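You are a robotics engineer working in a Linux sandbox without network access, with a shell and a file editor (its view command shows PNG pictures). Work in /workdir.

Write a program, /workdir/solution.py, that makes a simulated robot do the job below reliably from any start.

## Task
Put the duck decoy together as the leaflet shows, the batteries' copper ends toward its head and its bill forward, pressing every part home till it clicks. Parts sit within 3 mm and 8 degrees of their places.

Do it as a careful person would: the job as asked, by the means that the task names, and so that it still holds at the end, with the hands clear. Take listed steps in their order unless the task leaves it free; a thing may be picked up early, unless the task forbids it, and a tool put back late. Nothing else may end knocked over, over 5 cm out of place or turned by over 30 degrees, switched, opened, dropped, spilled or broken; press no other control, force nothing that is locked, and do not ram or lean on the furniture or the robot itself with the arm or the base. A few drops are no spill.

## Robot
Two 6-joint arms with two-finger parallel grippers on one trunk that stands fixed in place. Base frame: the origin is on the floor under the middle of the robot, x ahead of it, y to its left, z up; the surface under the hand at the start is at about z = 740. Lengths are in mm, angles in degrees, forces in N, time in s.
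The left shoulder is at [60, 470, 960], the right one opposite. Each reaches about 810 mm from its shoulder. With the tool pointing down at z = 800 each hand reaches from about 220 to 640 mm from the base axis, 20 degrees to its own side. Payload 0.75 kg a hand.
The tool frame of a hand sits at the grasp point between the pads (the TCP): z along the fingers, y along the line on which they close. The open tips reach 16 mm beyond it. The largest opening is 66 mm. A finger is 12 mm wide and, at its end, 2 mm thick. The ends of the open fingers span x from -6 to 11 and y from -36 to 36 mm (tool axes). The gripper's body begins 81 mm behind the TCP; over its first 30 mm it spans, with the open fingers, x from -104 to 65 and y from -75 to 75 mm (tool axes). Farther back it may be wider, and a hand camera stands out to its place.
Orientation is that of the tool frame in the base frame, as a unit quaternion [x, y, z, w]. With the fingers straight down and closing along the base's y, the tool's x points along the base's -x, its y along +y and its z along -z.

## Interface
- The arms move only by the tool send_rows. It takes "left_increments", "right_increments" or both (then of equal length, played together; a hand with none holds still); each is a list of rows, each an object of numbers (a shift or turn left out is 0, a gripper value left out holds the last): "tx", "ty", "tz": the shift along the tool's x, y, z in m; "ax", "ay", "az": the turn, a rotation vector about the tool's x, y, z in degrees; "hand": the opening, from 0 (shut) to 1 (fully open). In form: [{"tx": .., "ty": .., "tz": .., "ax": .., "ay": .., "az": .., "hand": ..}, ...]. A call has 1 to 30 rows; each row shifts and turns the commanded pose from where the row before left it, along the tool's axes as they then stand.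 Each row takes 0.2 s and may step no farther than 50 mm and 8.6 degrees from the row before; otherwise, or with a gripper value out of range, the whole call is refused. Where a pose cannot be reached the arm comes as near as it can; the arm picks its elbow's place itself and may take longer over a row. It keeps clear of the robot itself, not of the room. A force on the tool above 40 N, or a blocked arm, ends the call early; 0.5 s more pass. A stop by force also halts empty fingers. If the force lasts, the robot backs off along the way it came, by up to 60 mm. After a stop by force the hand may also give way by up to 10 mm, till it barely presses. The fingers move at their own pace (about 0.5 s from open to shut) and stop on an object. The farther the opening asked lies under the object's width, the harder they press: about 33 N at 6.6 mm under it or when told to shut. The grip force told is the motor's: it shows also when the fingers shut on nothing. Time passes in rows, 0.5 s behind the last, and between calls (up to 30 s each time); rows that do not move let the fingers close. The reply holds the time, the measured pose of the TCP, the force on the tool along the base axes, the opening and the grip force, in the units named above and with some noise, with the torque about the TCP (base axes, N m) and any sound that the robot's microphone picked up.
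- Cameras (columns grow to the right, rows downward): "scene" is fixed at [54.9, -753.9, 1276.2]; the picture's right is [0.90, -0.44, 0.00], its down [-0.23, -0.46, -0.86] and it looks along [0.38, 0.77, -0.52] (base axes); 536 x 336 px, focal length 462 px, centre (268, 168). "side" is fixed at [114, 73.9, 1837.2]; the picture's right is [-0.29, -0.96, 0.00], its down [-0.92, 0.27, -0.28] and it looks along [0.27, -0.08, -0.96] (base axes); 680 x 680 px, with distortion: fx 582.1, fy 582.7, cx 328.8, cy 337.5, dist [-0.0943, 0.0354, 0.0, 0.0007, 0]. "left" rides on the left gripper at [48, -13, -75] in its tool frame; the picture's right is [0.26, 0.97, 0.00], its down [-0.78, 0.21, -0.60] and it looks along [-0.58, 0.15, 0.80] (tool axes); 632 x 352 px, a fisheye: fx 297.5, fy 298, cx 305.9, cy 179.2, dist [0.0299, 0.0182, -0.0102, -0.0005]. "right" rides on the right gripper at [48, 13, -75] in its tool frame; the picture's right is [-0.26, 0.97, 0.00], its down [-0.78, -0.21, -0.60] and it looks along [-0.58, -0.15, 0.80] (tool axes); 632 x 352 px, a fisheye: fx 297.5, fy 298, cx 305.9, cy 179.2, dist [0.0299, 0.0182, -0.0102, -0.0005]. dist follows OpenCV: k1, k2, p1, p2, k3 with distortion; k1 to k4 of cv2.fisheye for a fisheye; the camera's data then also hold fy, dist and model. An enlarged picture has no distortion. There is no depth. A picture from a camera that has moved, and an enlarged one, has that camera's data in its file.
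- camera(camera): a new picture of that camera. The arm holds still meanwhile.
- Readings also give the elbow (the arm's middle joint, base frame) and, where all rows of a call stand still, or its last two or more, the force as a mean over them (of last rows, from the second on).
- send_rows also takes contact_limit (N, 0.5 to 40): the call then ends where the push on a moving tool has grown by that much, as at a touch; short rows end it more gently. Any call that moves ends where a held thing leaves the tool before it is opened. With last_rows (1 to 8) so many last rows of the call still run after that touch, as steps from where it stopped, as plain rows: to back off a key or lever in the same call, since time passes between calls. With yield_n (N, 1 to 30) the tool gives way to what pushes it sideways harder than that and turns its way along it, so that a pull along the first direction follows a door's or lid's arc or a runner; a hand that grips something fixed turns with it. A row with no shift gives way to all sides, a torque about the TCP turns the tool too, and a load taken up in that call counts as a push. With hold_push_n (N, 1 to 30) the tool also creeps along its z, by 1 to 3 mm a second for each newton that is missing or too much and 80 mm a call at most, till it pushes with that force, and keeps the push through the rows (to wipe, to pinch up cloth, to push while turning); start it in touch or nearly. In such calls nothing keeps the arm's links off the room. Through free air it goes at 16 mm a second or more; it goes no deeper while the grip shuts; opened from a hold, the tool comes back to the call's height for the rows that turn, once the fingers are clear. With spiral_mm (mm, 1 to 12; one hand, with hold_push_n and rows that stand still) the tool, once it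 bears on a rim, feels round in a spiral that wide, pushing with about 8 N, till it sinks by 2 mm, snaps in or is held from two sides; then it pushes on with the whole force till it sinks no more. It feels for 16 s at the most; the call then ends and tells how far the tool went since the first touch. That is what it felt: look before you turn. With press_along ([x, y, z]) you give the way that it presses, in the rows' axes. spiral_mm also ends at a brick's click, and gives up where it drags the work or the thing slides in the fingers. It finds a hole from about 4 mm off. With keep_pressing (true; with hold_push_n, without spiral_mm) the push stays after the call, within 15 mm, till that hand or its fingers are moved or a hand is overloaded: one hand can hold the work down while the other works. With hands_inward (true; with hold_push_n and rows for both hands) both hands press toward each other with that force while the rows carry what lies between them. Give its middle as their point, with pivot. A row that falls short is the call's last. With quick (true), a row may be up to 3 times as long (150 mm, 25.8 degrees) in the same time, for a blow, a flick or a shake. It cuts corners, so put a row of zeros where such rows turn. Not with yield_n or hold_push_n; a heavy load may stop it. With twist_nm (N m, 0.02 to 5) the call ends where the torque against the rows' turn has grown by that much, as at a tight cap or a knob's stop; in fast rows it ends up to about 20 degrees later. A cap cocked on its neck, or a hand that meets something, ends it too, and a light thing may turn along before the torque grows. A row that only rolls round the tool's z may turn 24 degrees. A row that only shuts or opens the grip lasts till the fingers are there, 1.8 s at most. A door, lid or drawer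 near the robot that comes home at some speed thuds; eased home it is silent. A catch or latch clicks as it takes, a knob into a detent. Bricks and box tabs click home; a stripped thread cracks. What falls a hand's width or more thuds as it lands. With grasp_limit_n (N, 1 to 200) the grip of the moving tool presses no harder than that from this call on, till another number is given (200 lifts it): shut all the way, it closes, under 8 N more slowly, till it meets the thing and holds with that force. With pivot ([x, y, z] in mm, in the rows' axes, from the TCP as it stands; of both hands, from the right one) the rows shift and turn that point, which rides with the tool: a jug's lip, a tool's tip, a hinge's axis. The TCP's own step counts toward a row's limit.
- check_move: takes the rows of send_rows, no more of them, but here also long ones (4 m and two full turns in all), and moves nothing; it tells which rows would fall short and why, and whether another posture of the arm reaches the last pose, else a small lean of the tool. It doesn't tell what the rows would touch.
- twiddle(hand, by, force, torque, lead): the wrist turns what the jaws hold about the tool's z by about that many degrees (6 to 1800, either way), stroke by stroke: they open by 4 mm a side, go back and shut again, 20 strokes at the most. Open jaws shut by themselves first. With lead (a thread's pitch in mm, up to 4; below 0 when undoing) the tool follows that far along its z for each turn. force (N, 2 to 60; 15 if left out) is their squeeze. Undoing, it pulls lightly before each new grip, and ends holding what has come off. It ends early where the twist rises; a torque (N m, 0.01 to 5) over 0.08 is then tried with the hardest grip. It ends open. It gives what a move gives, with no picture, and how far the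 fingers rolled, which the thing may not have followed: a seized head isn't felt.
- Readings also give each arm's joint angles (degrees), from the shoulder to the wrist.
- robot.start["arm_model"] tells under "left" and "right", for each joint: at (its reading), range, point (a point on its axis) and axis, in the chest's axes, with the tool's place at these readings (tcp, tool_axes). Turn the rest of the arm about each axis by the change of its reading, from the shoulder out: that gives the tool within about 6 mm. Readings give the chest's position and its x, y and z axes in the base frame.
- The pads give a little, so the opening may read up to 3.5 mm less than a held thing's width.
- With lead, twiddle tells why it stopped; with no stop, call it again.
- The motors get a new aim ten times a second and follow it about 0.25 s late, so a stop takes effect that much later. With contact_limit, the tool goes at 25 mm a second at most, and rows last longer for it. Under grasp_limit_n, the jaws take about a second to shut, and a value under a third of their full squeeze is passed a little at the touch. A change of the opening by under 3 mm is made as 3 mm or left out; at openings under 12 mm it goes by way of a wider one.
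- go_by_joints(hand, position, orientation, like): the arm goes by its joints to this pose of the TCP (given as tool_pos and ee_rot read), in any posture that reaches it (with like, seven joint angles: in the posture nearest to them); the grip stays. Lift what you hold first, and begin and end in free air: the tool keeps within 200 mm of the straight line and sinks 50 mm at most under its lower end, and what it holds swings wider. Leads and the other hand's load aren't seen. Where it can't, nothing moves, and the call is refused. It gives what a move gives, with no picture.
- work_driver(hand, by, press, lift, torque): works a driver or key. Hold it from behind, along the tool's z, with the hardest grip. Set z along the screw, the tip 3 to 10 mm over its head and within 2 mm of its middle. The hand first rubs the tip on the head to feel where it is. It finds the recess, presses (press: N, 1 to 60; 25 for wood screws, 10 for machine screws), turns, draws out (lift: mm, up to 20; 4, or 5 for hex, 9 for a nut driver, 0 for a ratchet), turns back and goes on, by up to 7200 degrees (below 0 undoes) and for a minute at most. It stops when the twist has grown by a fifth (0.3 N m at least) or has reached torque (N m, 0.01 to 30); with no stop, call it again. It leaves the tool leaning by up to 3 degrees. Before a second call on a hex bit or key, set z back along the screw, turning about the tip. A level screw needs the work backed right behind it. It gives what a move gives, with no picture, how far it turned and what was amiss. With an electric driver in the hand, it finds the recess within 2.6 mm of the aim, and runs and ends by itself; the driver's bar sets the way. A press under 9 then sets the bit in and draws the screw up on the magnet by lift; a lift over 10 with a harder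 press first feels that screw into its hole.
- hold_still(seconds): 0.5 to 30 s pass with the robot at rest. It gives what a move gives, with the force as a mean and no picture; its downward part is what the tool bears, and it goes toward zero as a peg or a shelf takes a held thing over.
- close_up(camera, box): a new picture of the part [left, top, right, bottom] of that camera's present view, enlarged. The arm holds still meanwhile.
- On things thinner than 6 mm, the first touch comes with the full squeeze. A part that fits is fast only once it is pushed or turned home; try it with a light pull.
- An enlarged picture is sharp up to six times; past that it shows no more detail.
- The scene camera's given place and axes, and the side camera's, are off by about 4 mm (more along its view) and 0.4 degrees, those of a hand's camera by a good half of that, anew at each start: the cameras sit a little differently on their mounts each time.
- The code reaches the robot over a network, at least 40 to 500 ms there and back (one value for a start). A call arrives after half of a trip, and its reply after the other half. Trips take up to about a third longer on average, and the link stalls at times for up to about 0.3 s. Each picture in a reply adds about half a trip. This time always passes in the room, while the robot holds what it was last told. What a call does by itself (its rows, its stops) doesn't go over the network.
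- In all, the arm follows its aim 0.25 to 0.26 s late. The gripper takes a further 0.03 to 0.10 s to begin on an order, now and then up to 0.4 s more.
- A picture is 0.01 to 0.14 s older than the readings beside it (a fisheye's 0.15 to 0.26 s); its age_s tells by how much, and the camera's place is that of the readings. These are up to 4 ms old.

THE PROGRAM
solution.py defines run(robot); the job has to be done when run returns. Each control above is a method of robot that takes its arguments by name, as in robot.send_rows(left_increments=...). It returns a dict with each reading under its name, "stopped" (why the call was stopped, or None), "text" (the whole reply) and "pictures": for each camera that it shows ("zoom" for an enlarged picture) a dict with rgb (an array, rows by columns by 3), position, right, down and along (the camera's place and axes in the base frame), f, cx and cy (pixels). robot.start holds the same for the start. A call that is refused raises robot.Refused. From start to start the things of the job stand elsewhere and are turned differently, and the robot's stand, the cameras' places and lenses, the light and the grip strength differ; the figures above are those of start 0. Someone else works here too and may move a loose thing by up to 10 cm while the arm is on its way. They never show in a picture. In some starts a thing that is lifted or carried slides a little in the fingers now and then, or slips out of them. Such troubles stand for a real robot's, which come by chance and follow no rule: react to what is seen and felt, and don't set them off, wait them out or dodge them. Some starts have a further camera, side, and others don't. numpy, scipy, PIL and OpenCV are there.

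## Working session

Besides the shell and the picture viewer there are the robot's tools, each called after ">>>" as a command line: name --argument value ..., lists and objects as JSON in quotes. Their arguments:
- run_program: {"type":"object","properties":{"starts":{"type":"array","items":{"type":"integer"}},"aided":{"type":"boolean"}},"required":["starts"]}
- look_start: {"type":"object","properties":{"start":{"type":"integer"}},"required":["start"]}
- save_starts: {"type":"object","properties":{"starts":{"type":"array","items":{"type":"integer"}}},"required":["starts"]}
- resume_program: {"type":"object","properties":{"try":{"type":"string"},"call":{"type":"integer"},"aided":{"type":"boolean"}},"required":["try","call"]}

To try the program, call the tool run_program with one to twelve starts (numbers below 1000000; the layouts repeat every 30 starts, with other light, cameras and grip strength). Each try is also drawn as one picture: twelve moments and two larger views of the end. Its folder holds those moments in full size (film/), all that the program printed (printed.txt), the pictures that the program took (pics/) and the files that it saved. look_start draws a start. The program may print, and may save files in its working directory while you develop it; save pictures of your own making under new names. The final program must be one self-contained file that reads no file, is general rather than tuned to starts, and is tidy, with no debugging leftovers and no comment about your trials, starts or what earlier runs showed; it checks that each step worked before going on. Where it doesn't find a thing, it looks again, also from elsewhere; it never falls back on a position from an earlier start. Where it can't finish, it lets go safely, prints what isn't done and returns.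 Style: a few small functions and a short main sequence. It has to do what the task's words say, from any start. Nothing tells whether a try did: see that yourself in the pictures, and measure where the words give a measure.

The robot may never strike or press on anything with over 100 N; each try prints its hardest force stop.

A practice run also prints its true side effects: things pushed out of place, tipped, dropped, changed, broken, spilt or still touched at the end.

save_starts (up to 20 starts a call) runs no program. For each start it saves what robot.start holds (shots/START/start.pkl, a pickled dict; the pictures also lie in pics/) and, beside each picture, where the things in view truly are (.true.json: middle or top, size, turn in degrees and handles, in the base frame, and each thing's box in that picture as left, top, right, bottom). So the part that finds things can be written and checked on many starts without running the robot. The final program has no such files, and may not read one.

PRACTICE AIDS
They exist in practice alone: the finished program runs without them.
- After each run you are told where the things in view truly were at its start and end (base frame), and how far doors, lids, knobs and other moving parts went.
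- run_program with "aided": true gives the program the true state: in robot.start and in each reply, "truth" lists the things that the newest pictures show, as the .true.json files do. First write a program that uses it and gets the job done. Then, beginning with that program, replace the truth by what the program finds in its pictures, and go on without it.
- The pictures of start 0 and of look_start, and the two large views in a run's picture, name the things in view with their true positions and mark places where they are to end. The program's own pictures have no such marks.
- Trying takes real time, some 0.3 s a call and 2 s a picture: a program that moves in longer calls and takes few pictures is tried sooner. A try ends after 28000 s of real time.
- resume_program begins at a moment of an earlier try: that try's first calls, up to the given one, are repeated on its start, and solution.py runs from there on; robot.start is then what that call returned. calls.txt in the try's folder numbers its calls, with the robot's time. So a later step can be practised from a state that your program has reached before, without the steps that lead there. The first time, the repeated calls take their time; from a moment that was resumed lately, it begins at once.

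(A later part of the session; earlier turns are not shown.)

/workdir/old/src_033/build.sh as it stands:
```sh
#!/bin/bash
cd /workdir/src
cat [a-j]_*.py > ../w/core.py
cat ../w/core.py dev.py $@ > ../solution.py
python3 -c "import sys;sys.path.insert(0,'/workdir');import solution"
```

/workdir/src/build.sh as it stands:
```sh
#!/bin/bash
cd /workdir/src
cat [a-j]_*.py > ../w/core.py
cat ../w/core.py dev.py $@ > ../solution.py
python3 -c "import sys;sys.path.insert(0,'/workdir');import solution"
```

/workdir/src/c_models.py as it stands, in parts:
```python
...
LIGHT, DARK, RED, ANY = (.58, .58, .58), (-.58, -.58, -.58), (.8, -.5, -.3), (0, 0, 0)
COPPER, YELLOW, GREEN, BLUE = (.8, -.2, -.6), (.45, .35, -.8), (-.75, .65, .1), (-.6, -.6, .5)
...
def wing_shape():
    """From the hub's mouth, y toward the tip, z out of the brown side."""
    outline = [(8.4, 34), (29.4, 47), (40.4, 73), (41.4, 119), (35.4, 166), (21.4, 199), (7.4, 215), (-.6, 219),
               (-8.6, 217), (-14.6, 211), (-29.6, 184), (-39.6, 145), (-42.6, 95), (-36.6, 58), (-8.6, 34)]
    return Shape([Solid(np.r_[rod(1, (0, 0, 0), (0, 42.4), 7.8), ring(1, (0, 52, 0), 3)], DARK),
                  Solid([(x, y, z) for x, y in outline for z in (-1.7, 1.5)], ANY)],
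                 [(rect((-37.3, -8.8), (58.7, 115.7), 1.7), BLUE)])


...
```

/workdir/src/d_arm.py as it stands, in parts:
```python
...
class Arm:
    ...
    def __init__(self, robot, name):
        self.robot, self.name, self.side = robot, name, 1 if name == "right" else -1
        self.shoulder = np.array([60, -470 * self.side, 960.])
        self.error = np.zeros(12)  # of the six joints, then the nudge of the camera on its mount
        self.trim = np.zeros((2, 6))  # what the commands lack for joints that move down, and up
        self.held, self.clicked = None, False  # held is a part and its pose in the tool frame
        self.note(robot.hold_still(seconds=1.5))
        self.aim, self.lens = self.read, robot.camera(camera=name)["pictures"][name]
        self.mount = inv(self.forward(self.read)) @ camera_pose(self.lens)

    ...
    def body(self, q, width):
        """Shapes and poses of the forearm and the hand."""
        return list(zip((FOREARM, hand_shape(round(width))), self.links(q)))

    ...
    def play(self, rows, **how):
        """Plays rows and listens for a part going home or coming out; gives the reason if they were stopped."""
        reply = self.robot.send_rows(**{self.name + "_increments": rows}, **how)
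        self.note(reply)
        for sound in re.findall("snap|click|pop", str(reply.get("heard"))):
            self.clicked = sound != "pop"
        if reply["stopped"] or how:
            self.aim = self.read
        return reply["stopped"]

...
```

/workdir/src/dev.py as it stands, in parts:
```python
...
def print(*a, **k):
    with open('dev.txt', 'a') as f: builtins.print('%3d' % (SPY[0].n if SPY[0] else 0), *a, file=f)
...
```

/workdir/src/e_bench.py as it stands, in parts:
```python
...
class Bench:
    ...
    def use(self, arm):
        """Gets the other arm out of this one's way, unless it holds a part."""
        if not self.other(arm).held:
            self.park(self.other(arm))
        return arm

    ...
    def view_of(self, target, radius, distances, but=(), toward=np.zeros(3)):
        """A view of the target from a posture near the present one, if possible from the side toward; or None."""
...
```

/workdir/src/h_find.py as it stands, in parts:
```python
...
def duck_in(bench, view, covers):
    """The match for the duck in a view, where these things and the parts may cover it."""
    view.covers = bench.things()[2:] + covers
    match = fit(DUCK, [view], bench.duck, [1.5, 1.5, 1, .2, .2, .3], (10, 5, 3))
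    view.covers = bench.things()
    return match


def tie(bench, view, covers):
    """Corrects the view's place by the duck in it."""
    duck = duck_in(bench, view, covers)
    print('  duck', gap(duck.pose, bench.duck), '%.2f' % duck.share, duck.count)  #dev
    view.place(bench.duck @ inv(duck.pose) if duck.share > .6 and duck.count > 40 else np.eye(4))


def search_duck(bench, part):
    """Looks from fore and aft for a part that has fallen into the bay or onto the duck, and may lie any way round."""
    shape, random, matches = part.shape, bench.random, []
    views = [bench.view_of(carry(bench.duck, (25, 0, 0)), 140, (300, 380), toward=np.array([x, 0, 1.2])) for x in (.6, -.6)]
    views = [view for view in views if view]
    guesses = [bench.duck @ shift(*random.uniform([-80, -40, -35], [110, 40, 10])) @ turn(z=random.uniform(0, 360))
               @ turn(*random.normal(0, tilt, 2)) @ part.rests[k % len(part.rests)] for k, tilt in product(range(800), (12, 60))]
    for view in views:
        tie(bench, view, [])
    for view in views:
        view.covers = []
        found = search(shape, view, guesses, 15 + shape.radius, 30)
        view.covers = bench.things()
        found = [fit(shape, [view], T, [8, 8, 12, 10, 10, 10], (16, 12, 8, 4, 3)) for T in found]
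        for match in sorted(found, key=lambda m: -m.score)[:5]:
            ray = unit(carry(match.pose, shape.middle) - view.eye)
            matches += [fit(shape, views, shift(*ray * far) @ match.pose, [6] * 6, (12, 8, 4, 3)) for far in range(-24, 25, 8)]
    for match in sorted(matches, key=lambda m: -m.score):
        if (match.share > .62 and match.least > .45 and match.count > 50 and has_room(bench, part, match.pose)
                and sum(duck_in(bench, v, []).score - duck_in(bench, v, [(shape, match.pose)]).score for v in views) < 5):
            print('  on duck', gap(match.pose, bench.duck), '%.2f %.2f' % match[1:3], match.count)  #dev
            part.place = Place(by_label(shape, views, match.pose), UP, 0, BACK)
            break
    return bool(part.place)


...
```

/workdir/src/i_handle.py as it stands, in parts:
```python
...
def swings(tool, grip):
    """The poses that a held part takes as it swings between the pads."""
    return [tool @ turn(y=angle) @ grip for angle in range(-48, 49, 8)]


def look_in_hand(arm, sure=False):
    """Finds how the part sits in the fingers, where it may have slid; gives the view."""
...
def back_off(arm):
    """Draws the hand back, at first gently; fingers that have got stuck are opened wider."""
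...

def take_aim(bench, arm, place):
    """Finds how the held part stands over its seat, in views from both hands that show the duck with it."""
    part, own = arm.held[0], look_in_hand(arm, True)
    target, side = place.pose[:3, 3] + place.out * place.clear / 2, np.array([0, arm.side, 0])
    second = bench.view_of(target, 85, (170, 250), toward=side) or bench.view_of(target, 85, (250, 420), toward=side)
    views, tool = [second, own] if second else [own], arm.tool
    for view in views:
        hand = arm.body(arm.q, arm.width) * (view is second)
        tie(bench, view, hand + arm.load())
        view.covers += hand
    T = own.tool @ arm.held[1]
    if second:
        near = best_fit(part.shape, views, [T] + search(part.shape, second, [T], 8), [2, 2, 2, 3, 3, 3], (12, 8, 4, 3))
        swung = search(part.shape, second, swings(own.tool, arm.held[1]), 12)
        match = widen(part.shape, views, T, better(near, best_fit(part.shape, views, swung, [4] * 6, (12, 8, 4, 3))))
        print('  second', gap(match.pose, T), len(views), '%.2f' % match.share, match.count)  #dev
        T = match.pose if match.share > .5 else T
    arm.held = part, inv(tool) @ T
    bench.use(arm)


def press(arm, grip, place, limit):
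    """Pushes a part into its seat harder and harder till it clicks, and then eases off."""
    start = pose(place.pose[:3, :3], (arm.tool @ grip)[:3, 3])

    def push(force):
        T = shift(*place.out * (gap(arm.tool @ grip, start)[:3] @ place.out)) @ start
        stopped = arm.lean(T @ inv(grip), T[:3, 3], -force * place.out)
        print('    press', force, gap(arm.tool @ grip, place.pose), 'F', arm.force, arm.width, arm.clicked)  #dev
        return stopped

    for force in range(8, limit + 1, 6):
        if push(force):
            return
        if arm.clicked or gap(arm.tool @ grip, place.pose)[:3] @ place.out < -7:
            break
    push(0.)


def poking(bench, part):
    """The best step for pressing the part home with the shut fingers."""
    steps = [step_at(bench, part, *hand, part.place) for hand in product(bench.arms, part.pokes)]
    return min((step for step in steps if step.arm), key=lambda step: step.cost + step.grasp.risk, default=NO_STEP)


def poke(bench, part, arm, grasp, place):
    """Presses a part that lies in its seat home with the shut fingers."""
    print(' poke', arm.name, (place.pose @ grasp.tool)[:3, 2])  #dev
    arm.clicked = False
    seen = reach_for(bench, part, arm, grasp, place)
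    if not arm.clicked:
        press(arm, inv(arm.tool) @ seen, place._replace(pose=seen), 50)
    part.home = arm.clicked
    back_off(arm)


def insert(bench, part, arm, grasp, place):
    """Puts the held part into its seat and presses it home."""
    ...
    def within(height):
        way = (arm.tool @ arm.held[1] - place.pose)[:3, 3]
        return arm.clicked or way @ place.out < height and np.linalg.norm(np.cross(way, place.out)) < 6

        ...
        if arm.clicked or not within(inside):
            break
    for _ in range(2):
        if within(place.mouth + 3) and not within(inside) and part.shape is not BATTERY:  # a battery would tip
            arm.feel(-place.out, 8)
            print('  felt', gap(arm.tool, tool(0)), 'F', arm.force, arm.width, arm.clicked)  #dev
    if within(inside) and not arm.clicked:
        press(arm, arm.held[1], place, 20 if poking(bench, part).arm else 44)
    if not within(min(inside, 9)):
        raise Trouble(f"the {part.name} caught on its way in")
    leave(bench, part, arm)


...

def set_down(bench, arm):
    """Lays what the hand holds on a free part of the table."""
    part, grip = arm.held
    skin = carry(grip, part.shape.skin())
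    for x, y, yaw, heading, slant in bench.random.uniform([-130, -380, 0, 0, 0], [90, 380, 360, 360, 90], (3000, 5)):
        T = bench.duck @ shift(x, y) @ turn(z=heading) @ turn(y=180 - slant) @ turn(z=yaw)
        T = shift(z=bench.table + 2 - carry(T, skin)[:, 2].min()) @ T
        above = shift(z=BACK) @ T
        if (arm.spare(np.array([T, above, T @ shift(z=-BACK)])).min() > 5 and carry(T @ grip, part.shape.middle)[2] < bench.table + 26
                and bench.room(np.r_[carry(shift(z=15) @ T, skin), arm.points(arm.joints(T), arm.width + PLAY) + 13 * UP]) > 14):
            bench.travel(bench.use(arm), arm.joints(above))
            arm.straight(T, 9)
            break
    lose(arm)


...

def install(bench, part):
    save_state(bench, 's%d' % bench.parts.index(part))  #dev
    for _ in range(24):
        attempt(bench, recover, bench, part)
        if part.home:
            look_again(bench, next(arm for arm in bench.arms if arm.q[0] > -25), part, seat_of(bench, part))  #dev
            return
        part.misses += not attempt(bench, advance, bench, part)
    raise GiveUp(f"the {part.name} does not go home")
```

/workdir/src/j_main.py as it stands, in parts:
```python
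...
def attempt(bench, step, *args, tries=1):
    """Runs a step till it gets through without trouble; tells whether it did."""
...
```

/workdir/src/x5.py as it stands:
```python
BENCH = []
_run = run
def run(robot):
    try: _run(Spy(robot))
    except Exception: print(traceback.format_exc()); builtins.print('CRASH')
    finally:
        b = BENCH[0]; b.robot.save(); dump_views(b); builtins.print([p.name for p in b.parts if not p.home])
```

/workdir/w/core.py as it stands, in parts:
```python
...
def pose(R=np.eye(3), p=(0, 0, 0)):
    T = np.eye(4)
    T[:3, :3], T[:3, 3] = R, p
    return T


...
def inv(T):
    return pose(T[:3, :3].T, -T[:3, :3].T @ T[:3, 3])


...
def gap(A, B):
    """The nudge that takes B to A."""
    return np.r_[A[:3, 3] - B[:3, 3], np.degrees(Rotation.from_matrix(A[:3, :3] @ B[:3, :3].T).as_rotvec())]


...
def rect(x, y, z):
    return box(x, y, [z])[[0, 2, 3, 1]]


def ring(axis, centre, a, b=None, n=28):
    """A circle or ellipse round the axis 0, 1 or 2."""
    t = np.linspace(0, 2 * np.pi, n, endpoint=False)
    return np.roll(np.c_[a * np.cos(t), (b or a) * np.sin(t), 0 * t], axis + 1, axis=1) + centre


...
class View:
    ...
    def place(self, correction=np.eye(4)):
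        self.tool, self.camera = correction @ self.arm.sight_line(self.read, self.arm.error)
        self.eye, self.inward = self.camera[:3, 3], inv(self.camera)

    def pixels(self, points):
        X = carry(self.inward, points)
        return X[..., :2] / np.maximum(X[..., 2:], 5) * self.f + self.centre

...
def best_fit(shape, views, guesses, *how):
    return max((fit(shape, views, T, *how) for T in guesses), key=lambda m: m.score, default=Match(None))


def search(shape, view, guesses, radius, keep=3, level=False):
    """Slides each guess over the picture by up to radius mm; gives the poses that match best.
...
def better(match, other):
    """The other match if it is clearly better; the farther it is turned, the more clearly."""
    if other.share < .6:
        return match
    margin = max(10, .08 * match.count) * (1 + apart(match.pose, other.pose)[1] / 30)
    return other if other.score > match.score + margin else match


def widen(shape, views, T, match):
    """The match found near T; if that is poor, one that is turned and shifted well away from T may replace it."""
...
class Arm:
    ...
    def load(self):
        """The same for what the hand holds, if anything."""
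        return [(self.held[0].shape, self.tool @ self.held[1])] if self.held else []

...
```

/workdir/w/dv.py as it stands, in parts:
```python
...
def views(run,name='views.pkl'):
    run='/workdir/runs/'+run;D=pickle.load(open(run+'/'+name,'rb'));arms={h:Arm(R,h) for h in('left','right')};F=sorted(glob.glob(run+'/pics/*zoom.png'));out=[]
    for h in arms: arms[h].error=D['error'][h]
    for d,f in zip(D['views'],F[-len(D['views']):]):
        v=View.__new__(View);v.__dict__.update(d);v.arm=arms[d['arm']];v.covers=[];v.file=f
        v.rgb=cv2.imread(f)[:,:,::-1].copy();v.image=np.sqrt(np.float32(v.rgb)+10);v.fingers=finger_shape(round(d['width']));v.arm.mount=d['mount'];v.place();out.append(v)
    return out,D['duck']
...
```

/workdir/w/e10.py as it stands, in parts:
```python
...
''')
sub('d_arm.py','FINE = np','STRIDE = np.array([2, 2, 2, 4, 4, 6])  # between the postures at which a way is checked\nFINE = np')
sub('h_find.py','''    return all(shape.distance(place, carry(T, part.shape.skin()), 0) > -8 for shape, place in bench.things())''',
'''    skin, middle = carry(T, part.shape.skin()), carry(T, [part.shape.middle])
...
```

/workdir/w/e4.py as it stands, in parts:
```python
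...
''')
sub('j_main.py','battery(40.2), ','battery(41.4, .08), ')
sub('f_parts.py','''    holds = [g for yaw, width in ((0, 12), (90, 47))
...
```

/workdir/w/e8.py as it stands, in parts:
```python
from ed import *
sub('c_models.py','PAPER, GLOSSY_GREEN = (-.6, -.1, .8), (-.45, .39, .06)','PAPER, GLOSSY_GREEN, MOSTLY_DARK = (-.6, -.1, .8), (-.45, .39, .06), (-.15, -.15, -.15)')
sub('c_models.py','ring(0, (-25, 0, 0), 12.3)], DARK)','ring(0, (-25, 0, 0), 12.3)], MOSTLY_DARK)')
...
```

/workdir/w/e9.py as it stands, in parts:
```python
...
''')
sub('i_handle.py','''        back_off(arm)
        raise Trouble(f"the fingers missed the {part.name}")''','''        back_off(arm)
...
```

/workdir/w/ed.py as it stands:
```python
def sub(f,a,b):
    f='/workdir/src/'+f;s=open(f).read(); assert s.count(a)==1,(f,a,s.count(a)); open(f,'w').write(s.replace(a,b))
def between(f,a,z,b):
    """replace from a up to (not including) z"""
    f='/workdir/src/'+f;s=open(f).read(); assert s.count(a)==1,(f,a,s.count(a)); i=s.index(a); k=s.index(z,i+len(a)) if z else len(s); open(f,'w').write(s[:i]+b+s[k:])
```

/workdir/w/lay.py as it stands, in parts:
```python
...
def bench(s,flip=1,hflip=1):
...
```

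View /workdir/w/a.png

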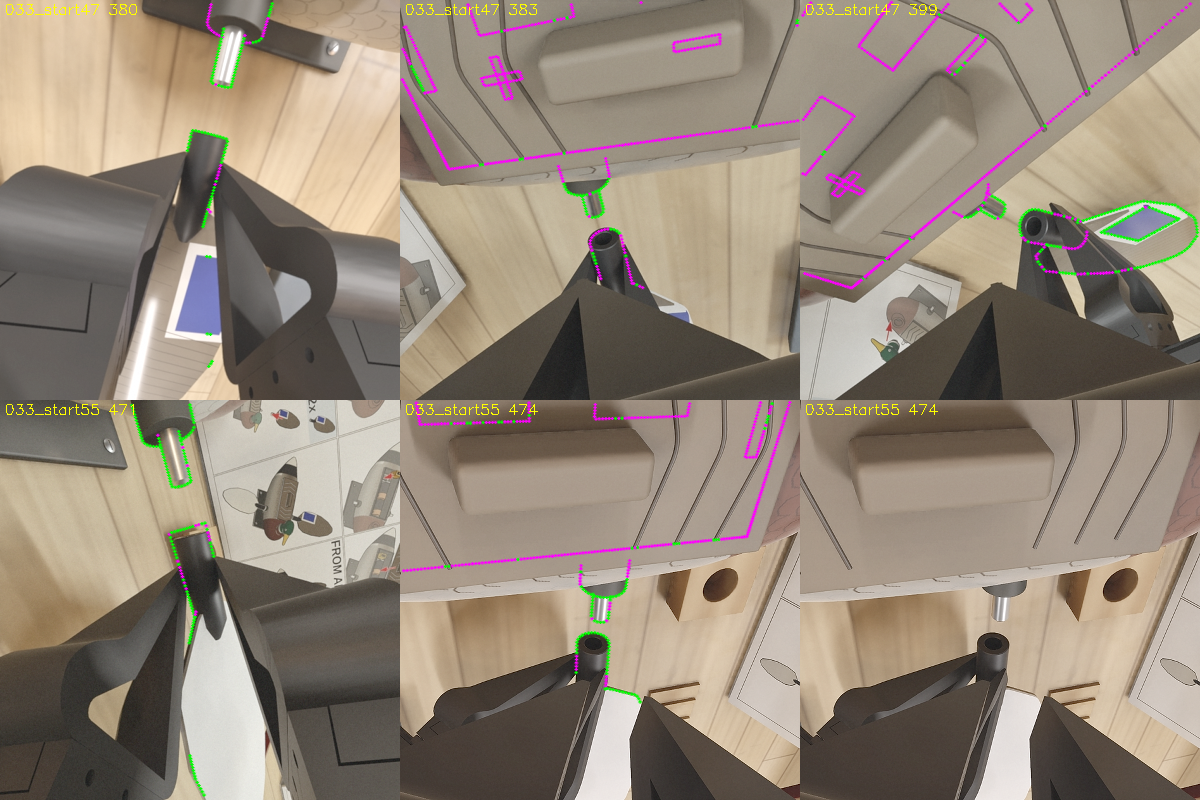

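```bash
cd /workdir; cat > w/wing.py <<'E'
import sys,glob,re
for t in sys.argv[1:]:
  for f in sorted(glob.glob(f'/workdir/runs/{t}_start*/dev.txt')):
    w=False;rec=None
    for l in open(f):
        l=re.sub(r' +',' ',l.replace('[ ','[')).strip()
        if re.match(r'\d+ wing \d+ held [LR]\d+\[[^\]]*\] \[',l): rec=[f.split('/')[3][:3]+'_'+f.split('/')[3][9:],l.split()[0],l.split()[4][0]];w=True;continue
        if not w: continue
        if ' duck [' in l: rec.append('d'+'/'.join(l.split()[-2:]))
        if ' second ' in l: rec.append('S'+' '.join(re.search(r'\[([^\]]*)\]',l)[1].split()[:3])+'|'+'/'.join(l.split()[-2:]))
        if re.search(r' (in 11|felt|press 0.0) ',l): g=re.search(r'\[([^\]]*)\]',l)[1].split();rec.append(l.split()[1][:2]+'('+' '.join(g[:3])+')')
        if re.search('STATE|the wing|calls',l): print(*rec,'' if 'the wing' not in l else 'XX');w=False
E
python3 w/wing.py 031 033
```

```text
031_16 425 L d0.62/8 d0.78/23 in(-1.2 4.4 -0.) fe(-2. 0.4 -0.2) 
031_16 535 R d0.89/56 d0.88/26 S1. -0.7 1.2|0.95/62 in(2.6 -2.6 -1.4) fe(2.2 -8.8 -2.2) 
031_18 379 L d0.79/39 d0.84/19 in(-0.6 0.6 -0.) 
031_18 446 R d0.84/55 d0.80/25 S-0.7 -1.1 0.6|0.93/81 in(2. -4.3 -1.7) fe(1.8 -9.4 -1.8) 
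031_19 332 L d1.00/1 d0.77/75 in(0.9 4.5 -0.6) fe(1.3 0.6 -0.1) 
031_19 394 R d0.79/43 d1.00/13 S-0.7 1.4 0.6|0.93/94 in(0.3 -1.6 -0.5) 
031_23 380 L d0.00/0 d0.91/78 in(1.2 1.5 -0.5) 
031_23 444 R d0.91/43 d0.44/39 S-0.1 -2.2 0.9|0.87/55 in(1.3 -2.2 -0.3) 
031_26 446 L d0.77/13 d0.74/77 in(0.3 -0.4 -0.4) 
031_26 508 L d0.84/81 d0.97/79 S0.2 -0.2 -0.2|0.81/170 in(-1.4 -6. 1.3) fe(1. -0.9 -0.4) 
031_27 358 L d0.77/13 d0.72/65 in(0.6 0.3 -0.6) 
031_27 424 R d0.86/49 d0.88/16 S-1.5 -1.8 0.8|0.93/82 in(-0.1 -0.5 -0.4) 
031_9 375 L d0.91/11 d0.94/67 in(-0.3 3.2 -0.4) fe(-1.6 -0.5 0.4) 
031_9 438 R d0.84/55 d0.00/0 S-2.2 -0.4 -0.4|0.92/25 in(0.1 -2.3 -1.7) XX
031_9 457 R d0.84/62 d0.00/2 S-0.9 -3.2 1.3|1.00/30 in(-0.3 -0.1 0.6) 
033_25 427 L d0.93/43 d0.56/45 S0.4 -0. 1.2|0.69/214 in(1.3 3.7 0.3) fe(1. 6.9 0.5) pr(1.6 -3.6 3.1) 
033_25 494 R d0.95/41 d0.96/79 S0.1 0.1 -0.8|0.93/138 in(0.1 -6. -3.1) fe(2.2 1.2 0.7) pr(2.8 3. -0.1) 
033_42 416 L d0.81/57 d0.00/0 S1. 0.4 2.|0.75/367 in(0.4 4.5 0.3) fe(-0.7 5.5 -0.6) pr(-0.5 -0.4 0.8) 
033_42 485 R d0.82/38 d0.98/66 S1.4 -0.1 -1.3|0.76/79 in(1. -3.2 -1.) fe(2.5 1.8 -0.6) 
033_44 364 L d0.73/11 d0.86/7 S1. 0.4 0.2|0.75/342 in(-0. 7.8 -3.3) fe(-1.8 11.9 -3.6) pr(-0.1 -7.3 1.3) 
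033_44 437 R d0.81/53 d0.78/32 S0.6 -1.9 1.6|0.73/324 in(1.7 -2.4 0.4) pr(2.4 -0.3 0.4) 
033_47 377 L d0.80/46 d0.65/75 S0.1 -0. 0.6|0.68/79 in(0.7 5.4 -1.1) fe(-1. 9.5 -4.8) XX
033_47 393 L d0.90/20 d0.69/75 S-0.4 0.2 -1.6|0.92/198 XX
033_47 435 L d0.83/64 d0.00/0 S-0.2 0. 0.4|0.81/364 in(0.9 4.2 -5.) fe(0.1 10.9 -5.2) XX
033_47 456 L d0.91/34 d0.00/0 S-0.9 0.3 1.5|0.74/392 XX
033_47 495 L d0.96/26 d0.75/75 S-0.1 -0.1 0.9|0.71/73 in(-0. -0.7 -0.7) pr(0.3 -0.7 -2.5) 
033_47 564 R d0.86/51 d0.82/79 S-0.1 0.1 0.9|0.69/119 in(0.7 -3.8 0.7) fe(0. 0.6 1.2) pr(-0.7 1.6 1.3) 
033_50 388 L d1.00/12 d0.77/22 S1.4 0.6 1.2|0.74/334 in(1.1 3.7 -0.2) fe(0.6 -0.1 0.1) pr(0.1 -1.3 0.) 
033_50 474 R XX
033_51 398 L d1.00/33 d0.74/34 S-0.1 -0.1 -0.5|0.58/420 in(-0.6 2.9 -1.1) fe(0.4 -2.4 -2.5) 
033_51 458 L d0.64/76 d0.95/81 S-0.2 -0.2 -0.2|0.89/159 in(-0.4 -4.8 0.4) fe(0.4 -1.9 0.1) pr(-0.8 0.8 1.6) 
033_52 463 L d0.00/0 d0.00/0 S0.3 0. -0.4|0.88/352 in(1. 4.6 -1.1) fe(-0.6 7.2 -1.6) pr(-1.3 -3.2 0.2) 
033_52 533 R d0.92/52 d0.86/80 S0. -0.1 2.9|0.86/121 in(0.8 -4.3 0.2) fe(-1.2 -2.2 -0.1) pr(-0.8 3.1 0.9) 
033_55 400 L d0.94/33 d0.00/0 S-0.1 -0.1 -0.3|0.79/364 in(0.3 5.7 -0.9) fe(-1.9 -0.4 -0.) pr(-2.6 -1.5 0.3) 
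033_55 465 R d0.79/47 d0.96/74 S-3.3 3.4 1.4|0.82/119 in(-0.6 -1.2 -0.2) pr(5.1 0.4 -0.9) XX
033_55 523 R d0.87/31 d0.89/72 S-0.7 -0.1 -2.4|0.83/139 in(-0.1 -3.4 -1.5) fe(-0.1 1.4 -2.2) 
```

```bash
cd /workdir; cat > w/pops.py <<'E'
import sys,glob,pickle,re,collections
C=collections.Counter()
for f in sorted(glob.glob('/workdir/runs/0[23][0-9]_start*/log.pkl')):
    t=f.split('/')[3]
    if int(t[:3])<26: continue
    L=pickle.load(open(f,'rb'));D=open(f[:-7]+'dev.txt').read().split('\n')
    S=[(int(l.split()[0]),l.split()[2]) for l in D if ' STATE ' in l]
    for r in L:
        h=str(r.get('heard') or '')
        if h: C[r['call'],h]+=1
        if 'pop' in h:
            st=[s for n,s in S if n<r['n']][-1];ls=[re.sub(' +',' ',l).split()[1:3] for l in D if l.split() and l.split()[0].isdigit() and r['n']-1<=int(l.split()[0])<=r['n'] and '**' not in l]
            print(t,r['n'],st,h,[x[0] for x in ls])
print(C)
E
python3 w/pops.py
```

```text
026_start0 103 s1 pop ['the', 'battery']
026_start15 194 s2 pop ['felt', 'press']
026_start29 214 s2 pop ['press', 'press']
033_start50 148 s0 pop ['in', 'opened']
033_start51 184 s1 pop ['width']
033_start51 206 s1 pop ['press', 'opened']
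033_start55 149 s0 pop ['press', 'opened']
Counter({('send_rows', 'snap'): 310, ('send_rows', 'thud'): 8, ('send_rows', 'pop'): 7})
```

```bash
cd /workdir/w; cat > t35.py <<'E'
from dv import *
import core
V,duck=views('033_start55');out=[]
for run,n in (('033_start55',474),('033_start47',383),('033_start47',399)):
    V,duck=views(run);v=min(V,key=lambda v:abs(v.n-n));T=v.camera@v.fits['WING'][0]
    u=v.pixels(T[:3,3]);c=v.rgb[int(u[1])-50:int(u[1])+50,int(u[0])-50:int(u[0])+50,::-1]
    out.append(cv2.resize((255*(c/255)**.5).astype(np.uint8),(400,400),interpolation=cv2.INTER_CUBIC));print(v.f/np.linalg.norm(T[:3,3]-v.eye)*4,'px/mm')
cv2.imwrite('a.png',np.hstack(out))
E
python3 t35.py
```

```text
12.7390283260898 px/mm
12.451491353777701 px/mm
12.431864219779017 px/mm
```

View /workdir/w/a.png

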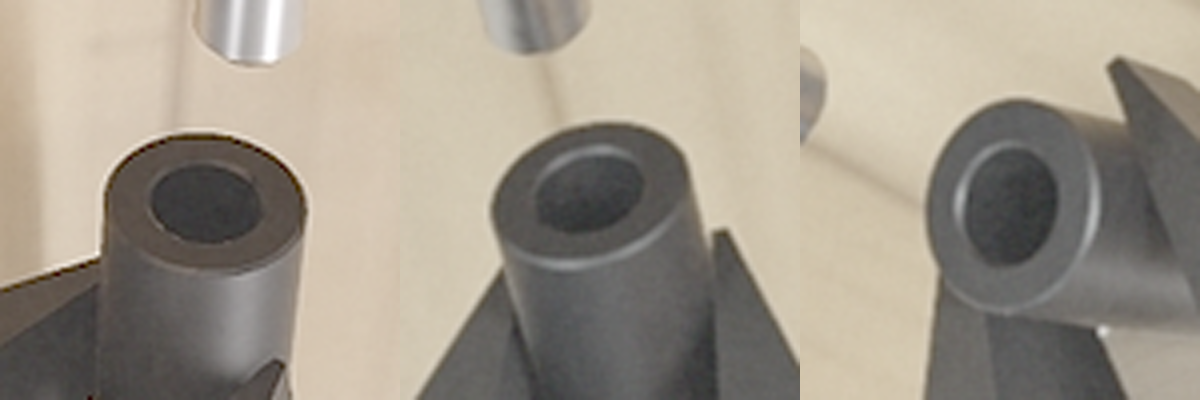

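```bash
cd /workdir; for p in battery receiver hatch head; do echo $p; sed "s/wing/$p/g" w/wing.py > w/tmp.py; python3 w/tmp.py 033 | awk '{s=""; for(i=4;i<=NF;i++){ if($i~/^d/) s=s" "$i; if($i~/\|/){split($i,a,"|"); s=s" S"a[2]}}; if (s) printf "%s;", s}'; echo; done
```

```text
battery
 d0.77/389 d0.80/384 S0.85/248; d0.91/305 d0.98/365 S0.70/236; d0.89/439 d0.96/364 S0.77/244; d0.91/400 d0.97/337 S0.67/224; d0.83/476 d0.92/344 S0.82/189; d0.93/307 d0.92/208 S0.94/187; d0.82/421 d0.94/354 S0.72/232; d0.81/338 d0.96/349 S0.79/236; d0.89/505 d0.88/363 S0.79/230; d0.95/298 d0.95/346 S0.84/246; d0.86/321 d0.85/313 S0.52/219; d0.91/327 d0.96/301 S0.58/239; d0.85/332 d0.95/371 S0.86/239; d0.89/296 d0.83/208 S0.66/213; d0.87/477 d0.75/375 S0.58/238; d0.90/278 d0.91/218 S0.75/197;
receiver
 d0.96/183 d0.97/191 S0.81/135; d0.95/226 d1.00/173 S0.97/121; d0.96/207 d0.94/175 S0.97/119; d0.90/175 d0.97/300 S0.81/116; d0.95/176 d0.97/214 S0.99/109; d0.92/225 d0.99/200 S0.75/115; d0.91/232 d0.85/172 S0.86/128; d0.96/168 d0.99/289 S1.00/114;
hatch
 d0.97/88 d0.66/161 S0.67/1443; d0.98/102 d0.72/57 S0.70/1138; d0.87/125 d0.89/88 S0.69/1189; d0.88/136 d0.80/161 S0.59/1076; d0.85/223 d0.94/84 S0.83/1181; d0.91/195 d0.97/87 S0.65/1209; d0.86/195 d0.66/35 S0.69/1040; d0.94/69 d0.88/179 S0.73/1312;
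head
 d0.96/91 d0.73/15 S0.67/400; d0.99/92 d0.79/19 S0.77/390; d0.61/185 d0.43/7 S0.68/414; d0.97/87 d0.86/96 S0.77/330; d0.98/95 d0.77/13 S0.61/415; d0.88/85 d0.25/4 S0.69/422; d0.87/91 d0.50/161 S0.69/382; d0.91/80 d0.74/19 S0.60/423;
```

```bash
cd /workdir/w; cat > e12.py <<'E'
from ed import *
sub('c_models.py','[(rect((-37.3, -8.8), (58.7, 115.7), 1.7), BLUE)])','[(rect((-37.3, -8.8), (58.7, 115.7), 1.7), BLUE), (ring(1, (0, 0, 0), 4.35), DARK)])')
between('h_find.py','def tie(bench, view, covers):','def search_duck','''def tie(bench, view, covers):
    """Corrects the view's place by the duck in it, if enough of the duck shows; tells whether it does."""
    duck = duck_in(bench, view, covers)
    print('  duck', gap(duck.pose, bench.duck), '%.2f' % duck.share, duck.count)  #dev
    shows = duck.share > .6 and duck.count > 28
    view.place(bench.duck @ inv(duck.pose) if shows else np.eye(4))
    return shows


''')
between('i_handle.py','def take_aim(bench, arm, place):','def press(','''def take_aim(bench, arm, place):
    """Finds how the held part stands over its seat, if possible in two views that show the duck with it."""
    part, own = arm.held[0], look_in_hand(arm, True)
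    shape, tool, hand = part.shape, arm.tool, arm.body(arm.q, arm.width)
    target, tied, loose = place.pose[:3, 3] + place.out * place.clear / 2, [], []
    (tied if tie(bench, own, arm.load()) else loose).append(own)
    for toward, distances in product(np.array([(0, arm.side, 0), (-1, 0, 0), (1, 0, 0)]), [((170, 250), (250, 420))]):
        view = len(tied) < 2 and next(filter(None, (bench.view_of(target, 85, far, toward=toward) for far in distances)), None)
        if view:
            (tied if tie(bench, view, hand + arm.load()) else loose).insert(0, view)
            view.covers += hand
    views, T = sorted((tied + loose)[:2], key=lambda view: view is own), own.tool @ arm.held[1]
    near = best_fit(shape, views, [T] + search(shape, views[0], [T], 8), [2, 2, 2, 3, 3, 3], (12, 8, 4, 3))
    swung = best_fit(shape, views, search(shape, views[0], swings(own.tool, arm.held[1]), 12), [4] * 6, (12, 8, 4, 3))
    match = widen(shape, views, T, better(near, swung))
    print('  second', gap(match.pose, T), len(views), '%.2f' % match.share, match.count)  #dev
    arm.held = part, inv(tool) @ (match.pose if match.share > .5 else T)
    bench.use(arm)


''')
sub('i_handle.py','''    for toward, distances in product(np.array([(0, arm.side, 0), (-1, 0, 0), (1, 0, 0)]), [((170, 250), (250, 420))]):
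        view = len(tied) < 2 and next(filter(None, (bench.view_of(target, 85, far, toward=toward) for far in distances)), None)
''','''    for toward in np.array([(0, arm.side, 0), (-1, 0, 0), (1, 0, 0)]):
        view = len(tied) < 2 and (bench.view_of(target, 85, (170, 250), toward=toward)
                                  or bench.view_of(target, 85, (250, 420), toward=toward))
''')
sub('i_handle.py','''    if not within(min(inside, 9)):
        raise''','''    if not (arm.clicked or part.pokes and within(min(inside, 9))):
        raise''')
# count the clicks
sub('d_arm.py','''            self.clicked = sound != "pop"
''','''            self.clicked = sound != "pop"
            self.clicks += 1 if self.clicked else -1
''')
sub('d_arm.py','''        self.held, self.clicked = None, False  # held is a part and its pose in the tool frame
''','''        self.held = None  # a part and its pose in the tool frame
        self.clicked, self.clicks = False, 0  # the last sound of a part, and the parts heard going home less those coming out
''')
sub('i_handle.py','def set_down(bench, arm):','''def secure(bench):
    """If a fitted part has been heard coming loose, presses them all once more till it clicks again."""
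    fitted = [part for part in bench.parts if part.home]
    for part in fitted:
        if sum(arm.clicks for arm in bench.arms) < len(fitted) and part.pokes:
            step = poking(bench, part)
            print('SECURE', part.name)  #dev
            if step.arm:
                poke(bench, part, *step[1:])


def set_down(bench, arm):''')
sub('i_handle.py','''    part.home = arm.clicked
    back_off(arm)
''','''    part.home |= arm.clicked
    back_off(arm)
''')
sub('j_main.py','''            install(bench, part)
''','''            install(bench, part)
            attempt(bench, secure, bench)
''')
E
python3 e12.py; cd ../src; ./build.sh x5.py; grep -n "part.home" *.py | grep -v "^x\|^dev"
```

```text
i_handle.py:170:    """The best step for pressing the part home with the shut fingers."""
i_handle.py:182:    part.home |= arm.clicked
i_handle.py:220:    part.place, part.home = part.place._replace(pose=arm.tool @ arm.held[1]), arm.clicked
i_handle.py:222:    part.home = arm.clicked
i_handle.py:223:    step = NO_STEP if part.home else poking(bench, part)
i_handle.py:226:    if not part.home:
i_handle.py:232:    fitted = [part for part in bench.parts if part.home]
i_handle.py:297:        if part.home:
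j_main.py:54:    missing = [part.name for part in bench.parts if not part.home]
```

```bash
cd /workdir/w; python3 - <<'E'
from ed import *
sub('j_main.py','attempt(bench, secure, bench)','attempt(bench, secure, bench, tries=3)')
E
cd ../src; ./build.sh x5.py; cp -r ../src ../old/src_034
```

```text
(no output)
```

>>> run_program --starts '[60,61,62,63,64,65,66,67]'

```text
start 60: the program ran to its end; ended at 1032 s after 455 calls; force stops 0; side effects: none; picture: runs/034_start60/film.png
truly, at the start (base frame, mm): decoy battery middle [491.0, -312.0, 753.0], turned -63.0 degrees; decoy battery middle [526.0, -185.0, 753.0], turned 171.0 degrees; remote receiver middle [406.0, 260.0, 747.0], turned 93.0 degrees; battery hatch middle [475.0, 384.0, 752.0], turned 102.0 degrees; duck head middle [421.0, -176.0, 759.0], turned 92.0 degrees; decoy wing middle [316.0, 240.0, 759.0], turned 0.0 degrees; decoy wing middle [316.0, -250.0, 759.0], turned 180.0 degrees; duck decoy leaflet middle [697.0, -87.0, 873.0], turned -83.0 degrees
truly, at the end (base frame, mm): decoy battery middle [463.0, -5.0, 849.0], turned 0.0 degrees; decoy battery middle [411.0, -5.0, 849.0], turned 0.0 degrees; remote receiver middle [366.0, -5.0, 844.0], turned -180.0 degrees; battery hatch middle [423.0, -5.0, 873.0], turned 0.0 degrees; duck head middle [554.0, -5.0, 892.0], turned 1.0 degrees; decoy wing middle [460.0, 177.0, 824.0], turned 0.0 degrees; decoy wing middle [460.0, -187.0, 824.0], turned 0.0 degrees; brown fuse middle [323.0, -615.0, 762.0], turned 0.0 degrees; yellow fuse middle [363.0, -615.0, 762.0], turned 0.0 degrees; green fuse middle [403.0, -615.0, 762.0], turned 0.0 degrees; orange fuse middle [443.0, -615.0, 762.0], turned 0.0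 degrees; scrap tray middle [423.0, 633.0, 755.0], turned -90.0 degrees; red fuse middle [483.0, -615.0, 762.0], turned 0.0 degrees; white fuse middle [523.0, -615.0, 762.0], turned 0.0 degrees; blue fuse middle [563.0, -615.0, 762.0], turned 0.0 degrees
[]

start 61: the program ran to its end; ended at 1121 s after 466 calls; force stops 0; side effects: none; picture: runs/034_start61/film.png
truly, at the start (base frame, mm): decoy battery middle [378.0, -117.0, 753.0], turned 44.0 degrees; decoy battery middle [670.0, -229.0, 753.0], turned -86.0 degrees; remote receiver middle [372.0, 288.0, 747.0], turned 45.0 degrees; battery hatch middle [512.0, 514.0, 752.0], turned -64.0 degrees; duck head middle [513.0, -221.0, 758.0], turned -58.0 degrees; decoy wing middle [266.0, 390.0, 759.0], turned 0.0 degrees; decoy wing middle [266.0, -100.0, 759.0], turned 180.0 degrees; duck decoy leaflet middle [662.0, 151.0, 873.0], turned -92.0 degrees; green fuse middle [353.0, -465.0, 762.0], turned 0.0 degrees; yellow fuse middle [313.0, -465.0, 762.0], turned 0.0 degrees; orange fuse middle [393.0, -465.0, 762.0], turned 0.0 degrees; brown fuse middle [273.0, -465.0, 762.0], turned 0.0 degrees; red fuse middle [433.0, -465.0, 762.0], turned 0.0 degrees
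truly, at the end (base frame, mm): decoy battery middle [413.0, 145.0, 849.0], turned -1.0 degrees; decoy battery middle [361.0, 145.0, 849.0], turned 0.0 degrees; remote receiver middle [316.0, 145.0, 844.0], turned 1.0 degrees; battery hatch middle [373.0, 145.0, 873.0], turned 0.0 degrees; duck head middle [506.0, 146.0, 891.0], turned 0.0 degrees; decoy wing middle [410.0, 327.0, 824.0], turned 0.0 degrees; decoy wing middle [410.0, -37.0, 824.0], turned 0.0 degrees; brown fuse middle [273.0, -465.0, 762.0], turned 0.0 degrees; yellow fuse middle [313.0, -465.0, 762.0], turned 0.0 degrees; green fuse middle [353.0, -465.0, 762.0], turned 0.0 degrees; orange fuse middle [393.0, -465.0, 762.0], turned 0.0 degrees; red fuse middle [433.0, -465.0, 762.0], turned 0.0 degrees; scrap tray middle [373.0, 783.0, 755.0], turned -90.0 degrees; fuse block lid middle [500.0, -670.0, 767.0], turned -90.0 degrees; white fuse middle [473.0, -465.0, 762.0], turned 0.0 degrees; blue fuse middle [513.0, -465.0, 762.0], turned 0.0 degrees
[]

start 62: the program ran to its end; ended at 1533 s after 756 calls; force stops 5, the hardest at 41 N; side effects: none; picture: runs/034_start62/film.png
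truly, at the start (base frame, mm): decoy battery middle [396.0, -138.0, 753.0], turned 115.0 degrees; decoy battery middle [279.0, 31.0, 753.0], turned -111.0 degrees; remote receiver middle [398.0, 250.0, 747.0], turned 11.0 degrees; battery hatch middle [643.0, 450.0, 752.0], turned 13.0 degrees; duck head middle [566.0, -150.0, 765.0], turned -95.0 degrees; decoy wing middle [316.0, 340.0, 759.0], turned 0.0 degrees; decoy wing middle [316.0, -150.0, 759.0], turned 180.0 degrees; duck decoy leaflet middle [722.0, 109.0, 873.0], turned -91.0 degrees
truly, at the end (base frame, mm): decoy battery middle [411.0, 95.0, 849.0], turned 0.0 degrees; decoy battery middle [463.0, 95.0, 849.0], turned 0.0 degrees; remote receiver middle [366.0, 95.0, 844.0], turned 1.0 degrees; battery hatch middle [423.0, 95.0, 873.0], turned 0.0 degrees; duck head middle [554.0, 95.0, 892.0], turned 0.0 degrees; decoy wing middle [460.0, 277.0, 824.0], turned 0.0 degrees; decoy wing middle [425.0, -100.0, 746.0], turned -24.0 degrees; brown fuse middle [323.0, -515.0, 762.0], turned 0.0 degrees; yellow fuse middle [363.0, -515.0, 762.0], turned 0.0 degrees; green fuse middle [403.0, -515.0, 762.0], turned 0.0 degrees; orange fuse middle [443.0, -515.0, 762.0], turned 0.0 degrees; scrap tray middle [423.0, 733.0, 755.0], turned -90.0 degrees; red fuse middle [483.0, -515.0, 762.0], turned 0.0 degrees; white fuse middle [523.0, -515.0, 762.0], turned 0.0 degrees; fuse block lid middle [550.0, -720.0, 767.0], turned -90.0 degrees; blue fuse middle [563.0, -515.0, 762.0], turned 0.0 degrees
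['wing']

start 63: the program ran to its end; ended at 1043 s after 506 calls; force stops 1, the hardest at 41 N; side effects: none; picture: runs/034_start63/film.png
truly, at the start (base frame, mm): decoy battery middle [492.0, -397.0, 753.0], turned 21.0 degrees; decoy battery middle [476.0, -280.0, 753.0], turned 156.0 degrees; remote receiver middle [489.0, 236.0, 747.0], turned -126.0 degrees; battery hatch middle [539.0, 55.0, 752.0], turned -109.0 degrees; duck head middle [427.0, -489.0, 759.0], turned -78.0 degrees; decoy wing middle [316.0, 140.0, 759.0], turned 0.0 degrees; decoy wing middle [316.0, -350.0, 759.0], turned 180.0 degrees; yellow fuse middle [363.0, -715.0, 762.0], turned 0.0 degrees; brown fuse middle [323.0, -715.0, 762.0], turned 0.0 degrees; green fuse middle [403.0, -715.0, 762.0], turned 0.0 degrees; orange fuse middle [443.0, -715.0, 762.0], turned 0.0 degrees; red fuse middle [483.0, -715.0, 762.0], turned 0.0 degrees; white fuse middle [523.0, -715.0, 762.0], turned 0.0 degrees
truly, at the end (base frame, mm): decoy battery middle [411.0, -105.0, 849.0], turned 0.0 degrees; decoy battery middle [463.0, -105.0, 849.0], turned 1.0 degrees; remote receiver middle [366.0, -105.0, 844.0], turned -180.0 degrees; battery hatch middle [423.0, -105.0, 873.0], turned 180.0 degrees; duck head middle [554.0, -105.0, 892.0], turned 0.0 degrees; decoy wing middle [460.0, 77.0, 824.0], turned 0.0 degrees; decoy wing middle [460.0, -287.0, 824.0], turned 0.0 degrees; brown fuse middle [323.0, -715.0, 762.0], turned 0.0 degrees; yellow fuse middle [363.0, -715.0, 762.0], turned 0.0 degrees; green fuse middle [403.0, -715.0, 762.0], turned 0.0 degrees; orange fuse middle [443.0, -715.0, 762.0], turned 0.0 degrees; scrap tray middle [423.0, 533.0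, 755.0], turned -90.0 degrees; red fuse middle [483.0, -715.0, 762.0], turned 0.0 degrees; white fuse middle [523.0, -715.0, 762.0], turned 0.0 degrees; blue fuse middle [563.0, -715.0, 762.0], turned 0.0 degrees
[]

start 64: the program ran to its end; ended at 1279 s after 512 calls; force stops 0; side effects: none; picture: runs/034_start64/film.png
truly, at the start (base frame, mm): decoy battery middle [404.0, -386.0, 753.0], turned -72.0 degrees; decoy battery middle [658.0, -395.0, 753.0], turned 173.0 degrees; remote receiver middle [459.0, 99.0, 747.0], turned -11.0 degrees; battery hatch middle [442.0, 298.0, 752.0], turned 59.0 degrees; duck head middle [506.0, -373.0, 756.0], turned 133.0 degrees; decoy wing middle [316.0, 190.0, 759.0], turned 0.0 degrees; decoy wing middle [316.0, -300.0, 759.0], turned 180.0 degrees; scrap tray middle [423.0, 583.0, 755.0], turned -90.0 degrees; chipped propeller middle [688.0, 515.0, 757.0], turned -90.0 degrees
truly, at the end (base frame, mm): decoy battery middle [411.0, -55.0, 849.0], turned 1.0 degrees; decoy battery middle [463.0, -55.0, 849.0], turned -1.0 degrees; remote receiver middle [366.0, -55.0, 844.0], turned -180.0 degrees; battery hatch middle [423.0, -55.0, 873.0], turned 180.0 degrees; duck head middle [553.0, -57.0, 892.0], turned -3.0 degrees; decoy wing middle [460.0, 127.0, 824.0], turned 0.0 degrees; decoy wing middle [460.0, -237.0, 824.0], turned 0.0 degrees; brown fuse middle [323.0, -665.0, 762.0], turned 0.0 degrees; yellow fuse middle [363.0, -665.0, 762.0], turned 0.0 degrees; green fuse middle [403.0, -665.0, 762.0], turned 0.0 degrees; scrap tray middle [423.0, 583.0, 755.0], turned -90.0 degrees; blue fuse middle [563.0, -665.0, 762.0], turned 0.0 degrees
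[]

start 65: the program ran to its end; ended at 1620 s after 803 calls; force stops 0; side effects: none; picture: runs/034_start65/film.png
truly, at the start (base frame, mm): decoy battery middle [366.0, -272.0, 753.0], turned 149.0 degrees; decoy battery middle [543.0, -347.0, 757.0], turned 135.0 degrees; remote receiver middle [440.0, 57.0, 747.0], turned 54.0 degrees; battery hatch middle [517.0, 312.0, 752.0], turned 8.0 degrees; duck head middle [383.0, -407.0, 759.0], turned 102.0 degrees; decoy wing middle [266.0, 190.0, 759.0], turned 0.0 degrees; decoy wing middle [266.0, -300.0, 759.0], turned 180.0 degrees; scrap tray middle [373.0, 583.0, 755.0], turned -90.0 degrees; green fuse middle [353.0, -665.0, 762.0], turned 0.0 degrees; orange fuse middle [393.0, -665.0, 762.0], turned 0.0 degrees; yellow fuse middle [313.0, -665.0, 762.0], turned 0.0 degrees; red fuse middle [433.0, -665.0, 762.0], turned 0.0 degrees; chipped propeller middle [638.0, 515.0, 757.0], turned -90.0 degrees; brown fuse middle [273.0, -665.0, 762.0], turned 0.0 degrees; white fuse middle [473.0, -665.0, 762.0], turned 0.0 degrees; blue fuse middle [513.0, -665.0, 762.0], turned 0.0 degrees
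truly, at the end (base frame, mm): decoy battery middle [413.0, -55.0, 849.0], turned 1.0 degrees; decoy battery middle [361.0, -55.0, 849.0], turned 0.0 degrees; remote receiver middle [316.0, -55.0, 844.0], turned 180.0 degrees; battery hatch middle [373.0, -55.0, 873.0], turned 0.0 degrees; duck head middle [503.0, -56.0, 893.0], turned -2.0 degrees; decoy wing middle [413.0, 182.0, 746.0], turned 79.0 degrees; decoy wing middle [266.0, -300.0, 759.0], turned 180.0 degrees; brown fuse middle [273.0, -665.0, 762.0], turned 0.0 degrees; yellow fuse middle [313.0, -665.0, 762.0], turned 0.0 degrees; green fuse middle [353.0, -665.0, 762.0], turned 0.0 degrees; orange fuse middle [393.0, -665.0, 762.0], turned 0.0 degrees; scrap tray middle [373.0, 583.0, 755.0], turned -90.0 degrees; red fuse middle [433.0, -665.0, 762.0], turned 0.0 degrees; white fuse middle [473.0, -665.0, 762.0], turned 0.0 degrees; blue fuse middle [513.0, -665.0, 762.0], turned 0.0 degrees
['wing', 'wing']

start 66: the program ran to its end; ended at 1409 s after 519 calls; force stops 0; side effects: decoy head on the floor; picture: runs/034_start66/film.png
truly, at the start (base frame, mm): decoy battery middle [480.0, -230.0, 753.0], turned -135.0 degrees; decoy battery middle [407.0, -306.0, 753.0], turned 170.0 degrees; remote receiver middle [506.0, 205.0, 747.0], turned -143.0 degrees; battery hatch middle [480.0, 323.0, 752.0], turned -116.0 degrees; duck head middle [473.0, -66.0, 759.0], turned -29.0 degrees; decoy wing middle [316.0, 340.0, 759.0], turned 0.0 degrees; decoy wing middle [316.0, -150.0, 759.0], turned 180.0 degrees; duck decoy leaflet middle [698.0, 164.0, 873.0], turned -89.0 degrees
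truly, at the end (base frame, mm): decoy battery middle [411.0, 95.0, 849.0], turned -1.0 degrees; decoy battery middle [463.0, 95.0, 849.0], turned 0.0 degrees; remote receiver middle [366.0, 95.0, 844.0], turned -1.0 degrees; battery hatch middle [423.0, 95.0, 873.0], turned -180.0 degrees; duck head middle [430.0, 249.0, 19.0], turned 63.0 degrees; decoy wing middle [316.0, 340.0, 759.0], turned 0.0 degrees; decoy wing middle [316.0, -150.0, 759.0], turned -180.0 degrees; brown fuse middle [323.0, -515.0, 762.0], turned 0.0 degrees; yellow fuse middle [363.0, -515.0, 762.0], turned 0.0 degrees; green fuse middle [403.0, -515.0, 762.0], turned 0.0 degrees; orange fuse middle [443.0, -515.0, 762.0], turned 0.0 degrees; scrap tray middle [423.0, 733.0, 755.0], turned -90.0 degrees; red fuse middle [483.0, -515.0, 762.0], turned 0.0 degrees; white fuse middle [523.0, -515.0, 762.0], turned 0.0 degrees; fuse block lid middle [550.0, -720.0, 767.0], turned -90.0 degrees
['head', 'wing', 'wing']

start 67: the program ran to its end; ended at 878 s after 413 calls; force stops 0; side effects: none; picture: runs/034_start67/film.png
truly, at the start (base frame, mm): decoy battery middle [351.0, -177.0, 753.0], turned 52.0 degrees; decoy battery middle [597.0, -403.0, 753.0], turned 68.0 degrees; remote receiver middle [397.0, 303.0, 747.0], turned -10.0 degrees; battery hatch middle [411.0, 168.0, 752.0], turned -33.0 degrees; duck head middle [377.0, -336.0, 759.0], turned 21.0 degrees; decoy wing middle [266.0, 240.0, 759.0], turned 0.0 degrees; decoy wing middle [266.0, -250.0, 759.0], turned 180.0 degrees; duck decoy leaflet middle [627.0, 78.0, 873.0], turned -84.0 degrees
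truly, at the end (base frame, mm): decoy battery middle [413.0, -5.0, 849.0], turned 0.0 degrees; decoy battery middle [361.0, -5.0, 849.0], turned 0.0 degrees; remote receiver middle [316.0, -5.0, 844.0], turned 180.0 degrees; battery hatch middle [373.0, -5.0, 873.0], turned -180.0 degrees; duck head middle [504.0, -5.0, 892.0], turned 0.0 degrees; decoy wing middle [410.0, 177.0, 824.0], turned 0.0 degrees; decoy wing middle [410.0, -187.0, 824.0], turned 0.0 degrees; brown fuse middle [273.0, -615.0, 762.0], turned 0.0 degrees; yellow fuse middle [313.0, -615.0, 762.0], turned 0.0 degrees; green fuse middle [353.0, -615.0, 762.0], turned 0.0 degrees; orange fuse middle [393.0, -615.0, 762.0], turned 0.0 degrees; scrap tray middle [373.0, 633.0, 755.0], turned -90.0 degrees; red fuse middle [433.0, -615.0, 762.0], turned 0.0 degrees; white fuse middle [473.0, -615.0, 762.0], turned 0.0 degrees; blue fuse middle [513.0, -615.0, 762.0], turned 0.0 degrees; fuse block lid middle [500.0, -820.0, 767.0], turned -90.0 degrees
[]
```

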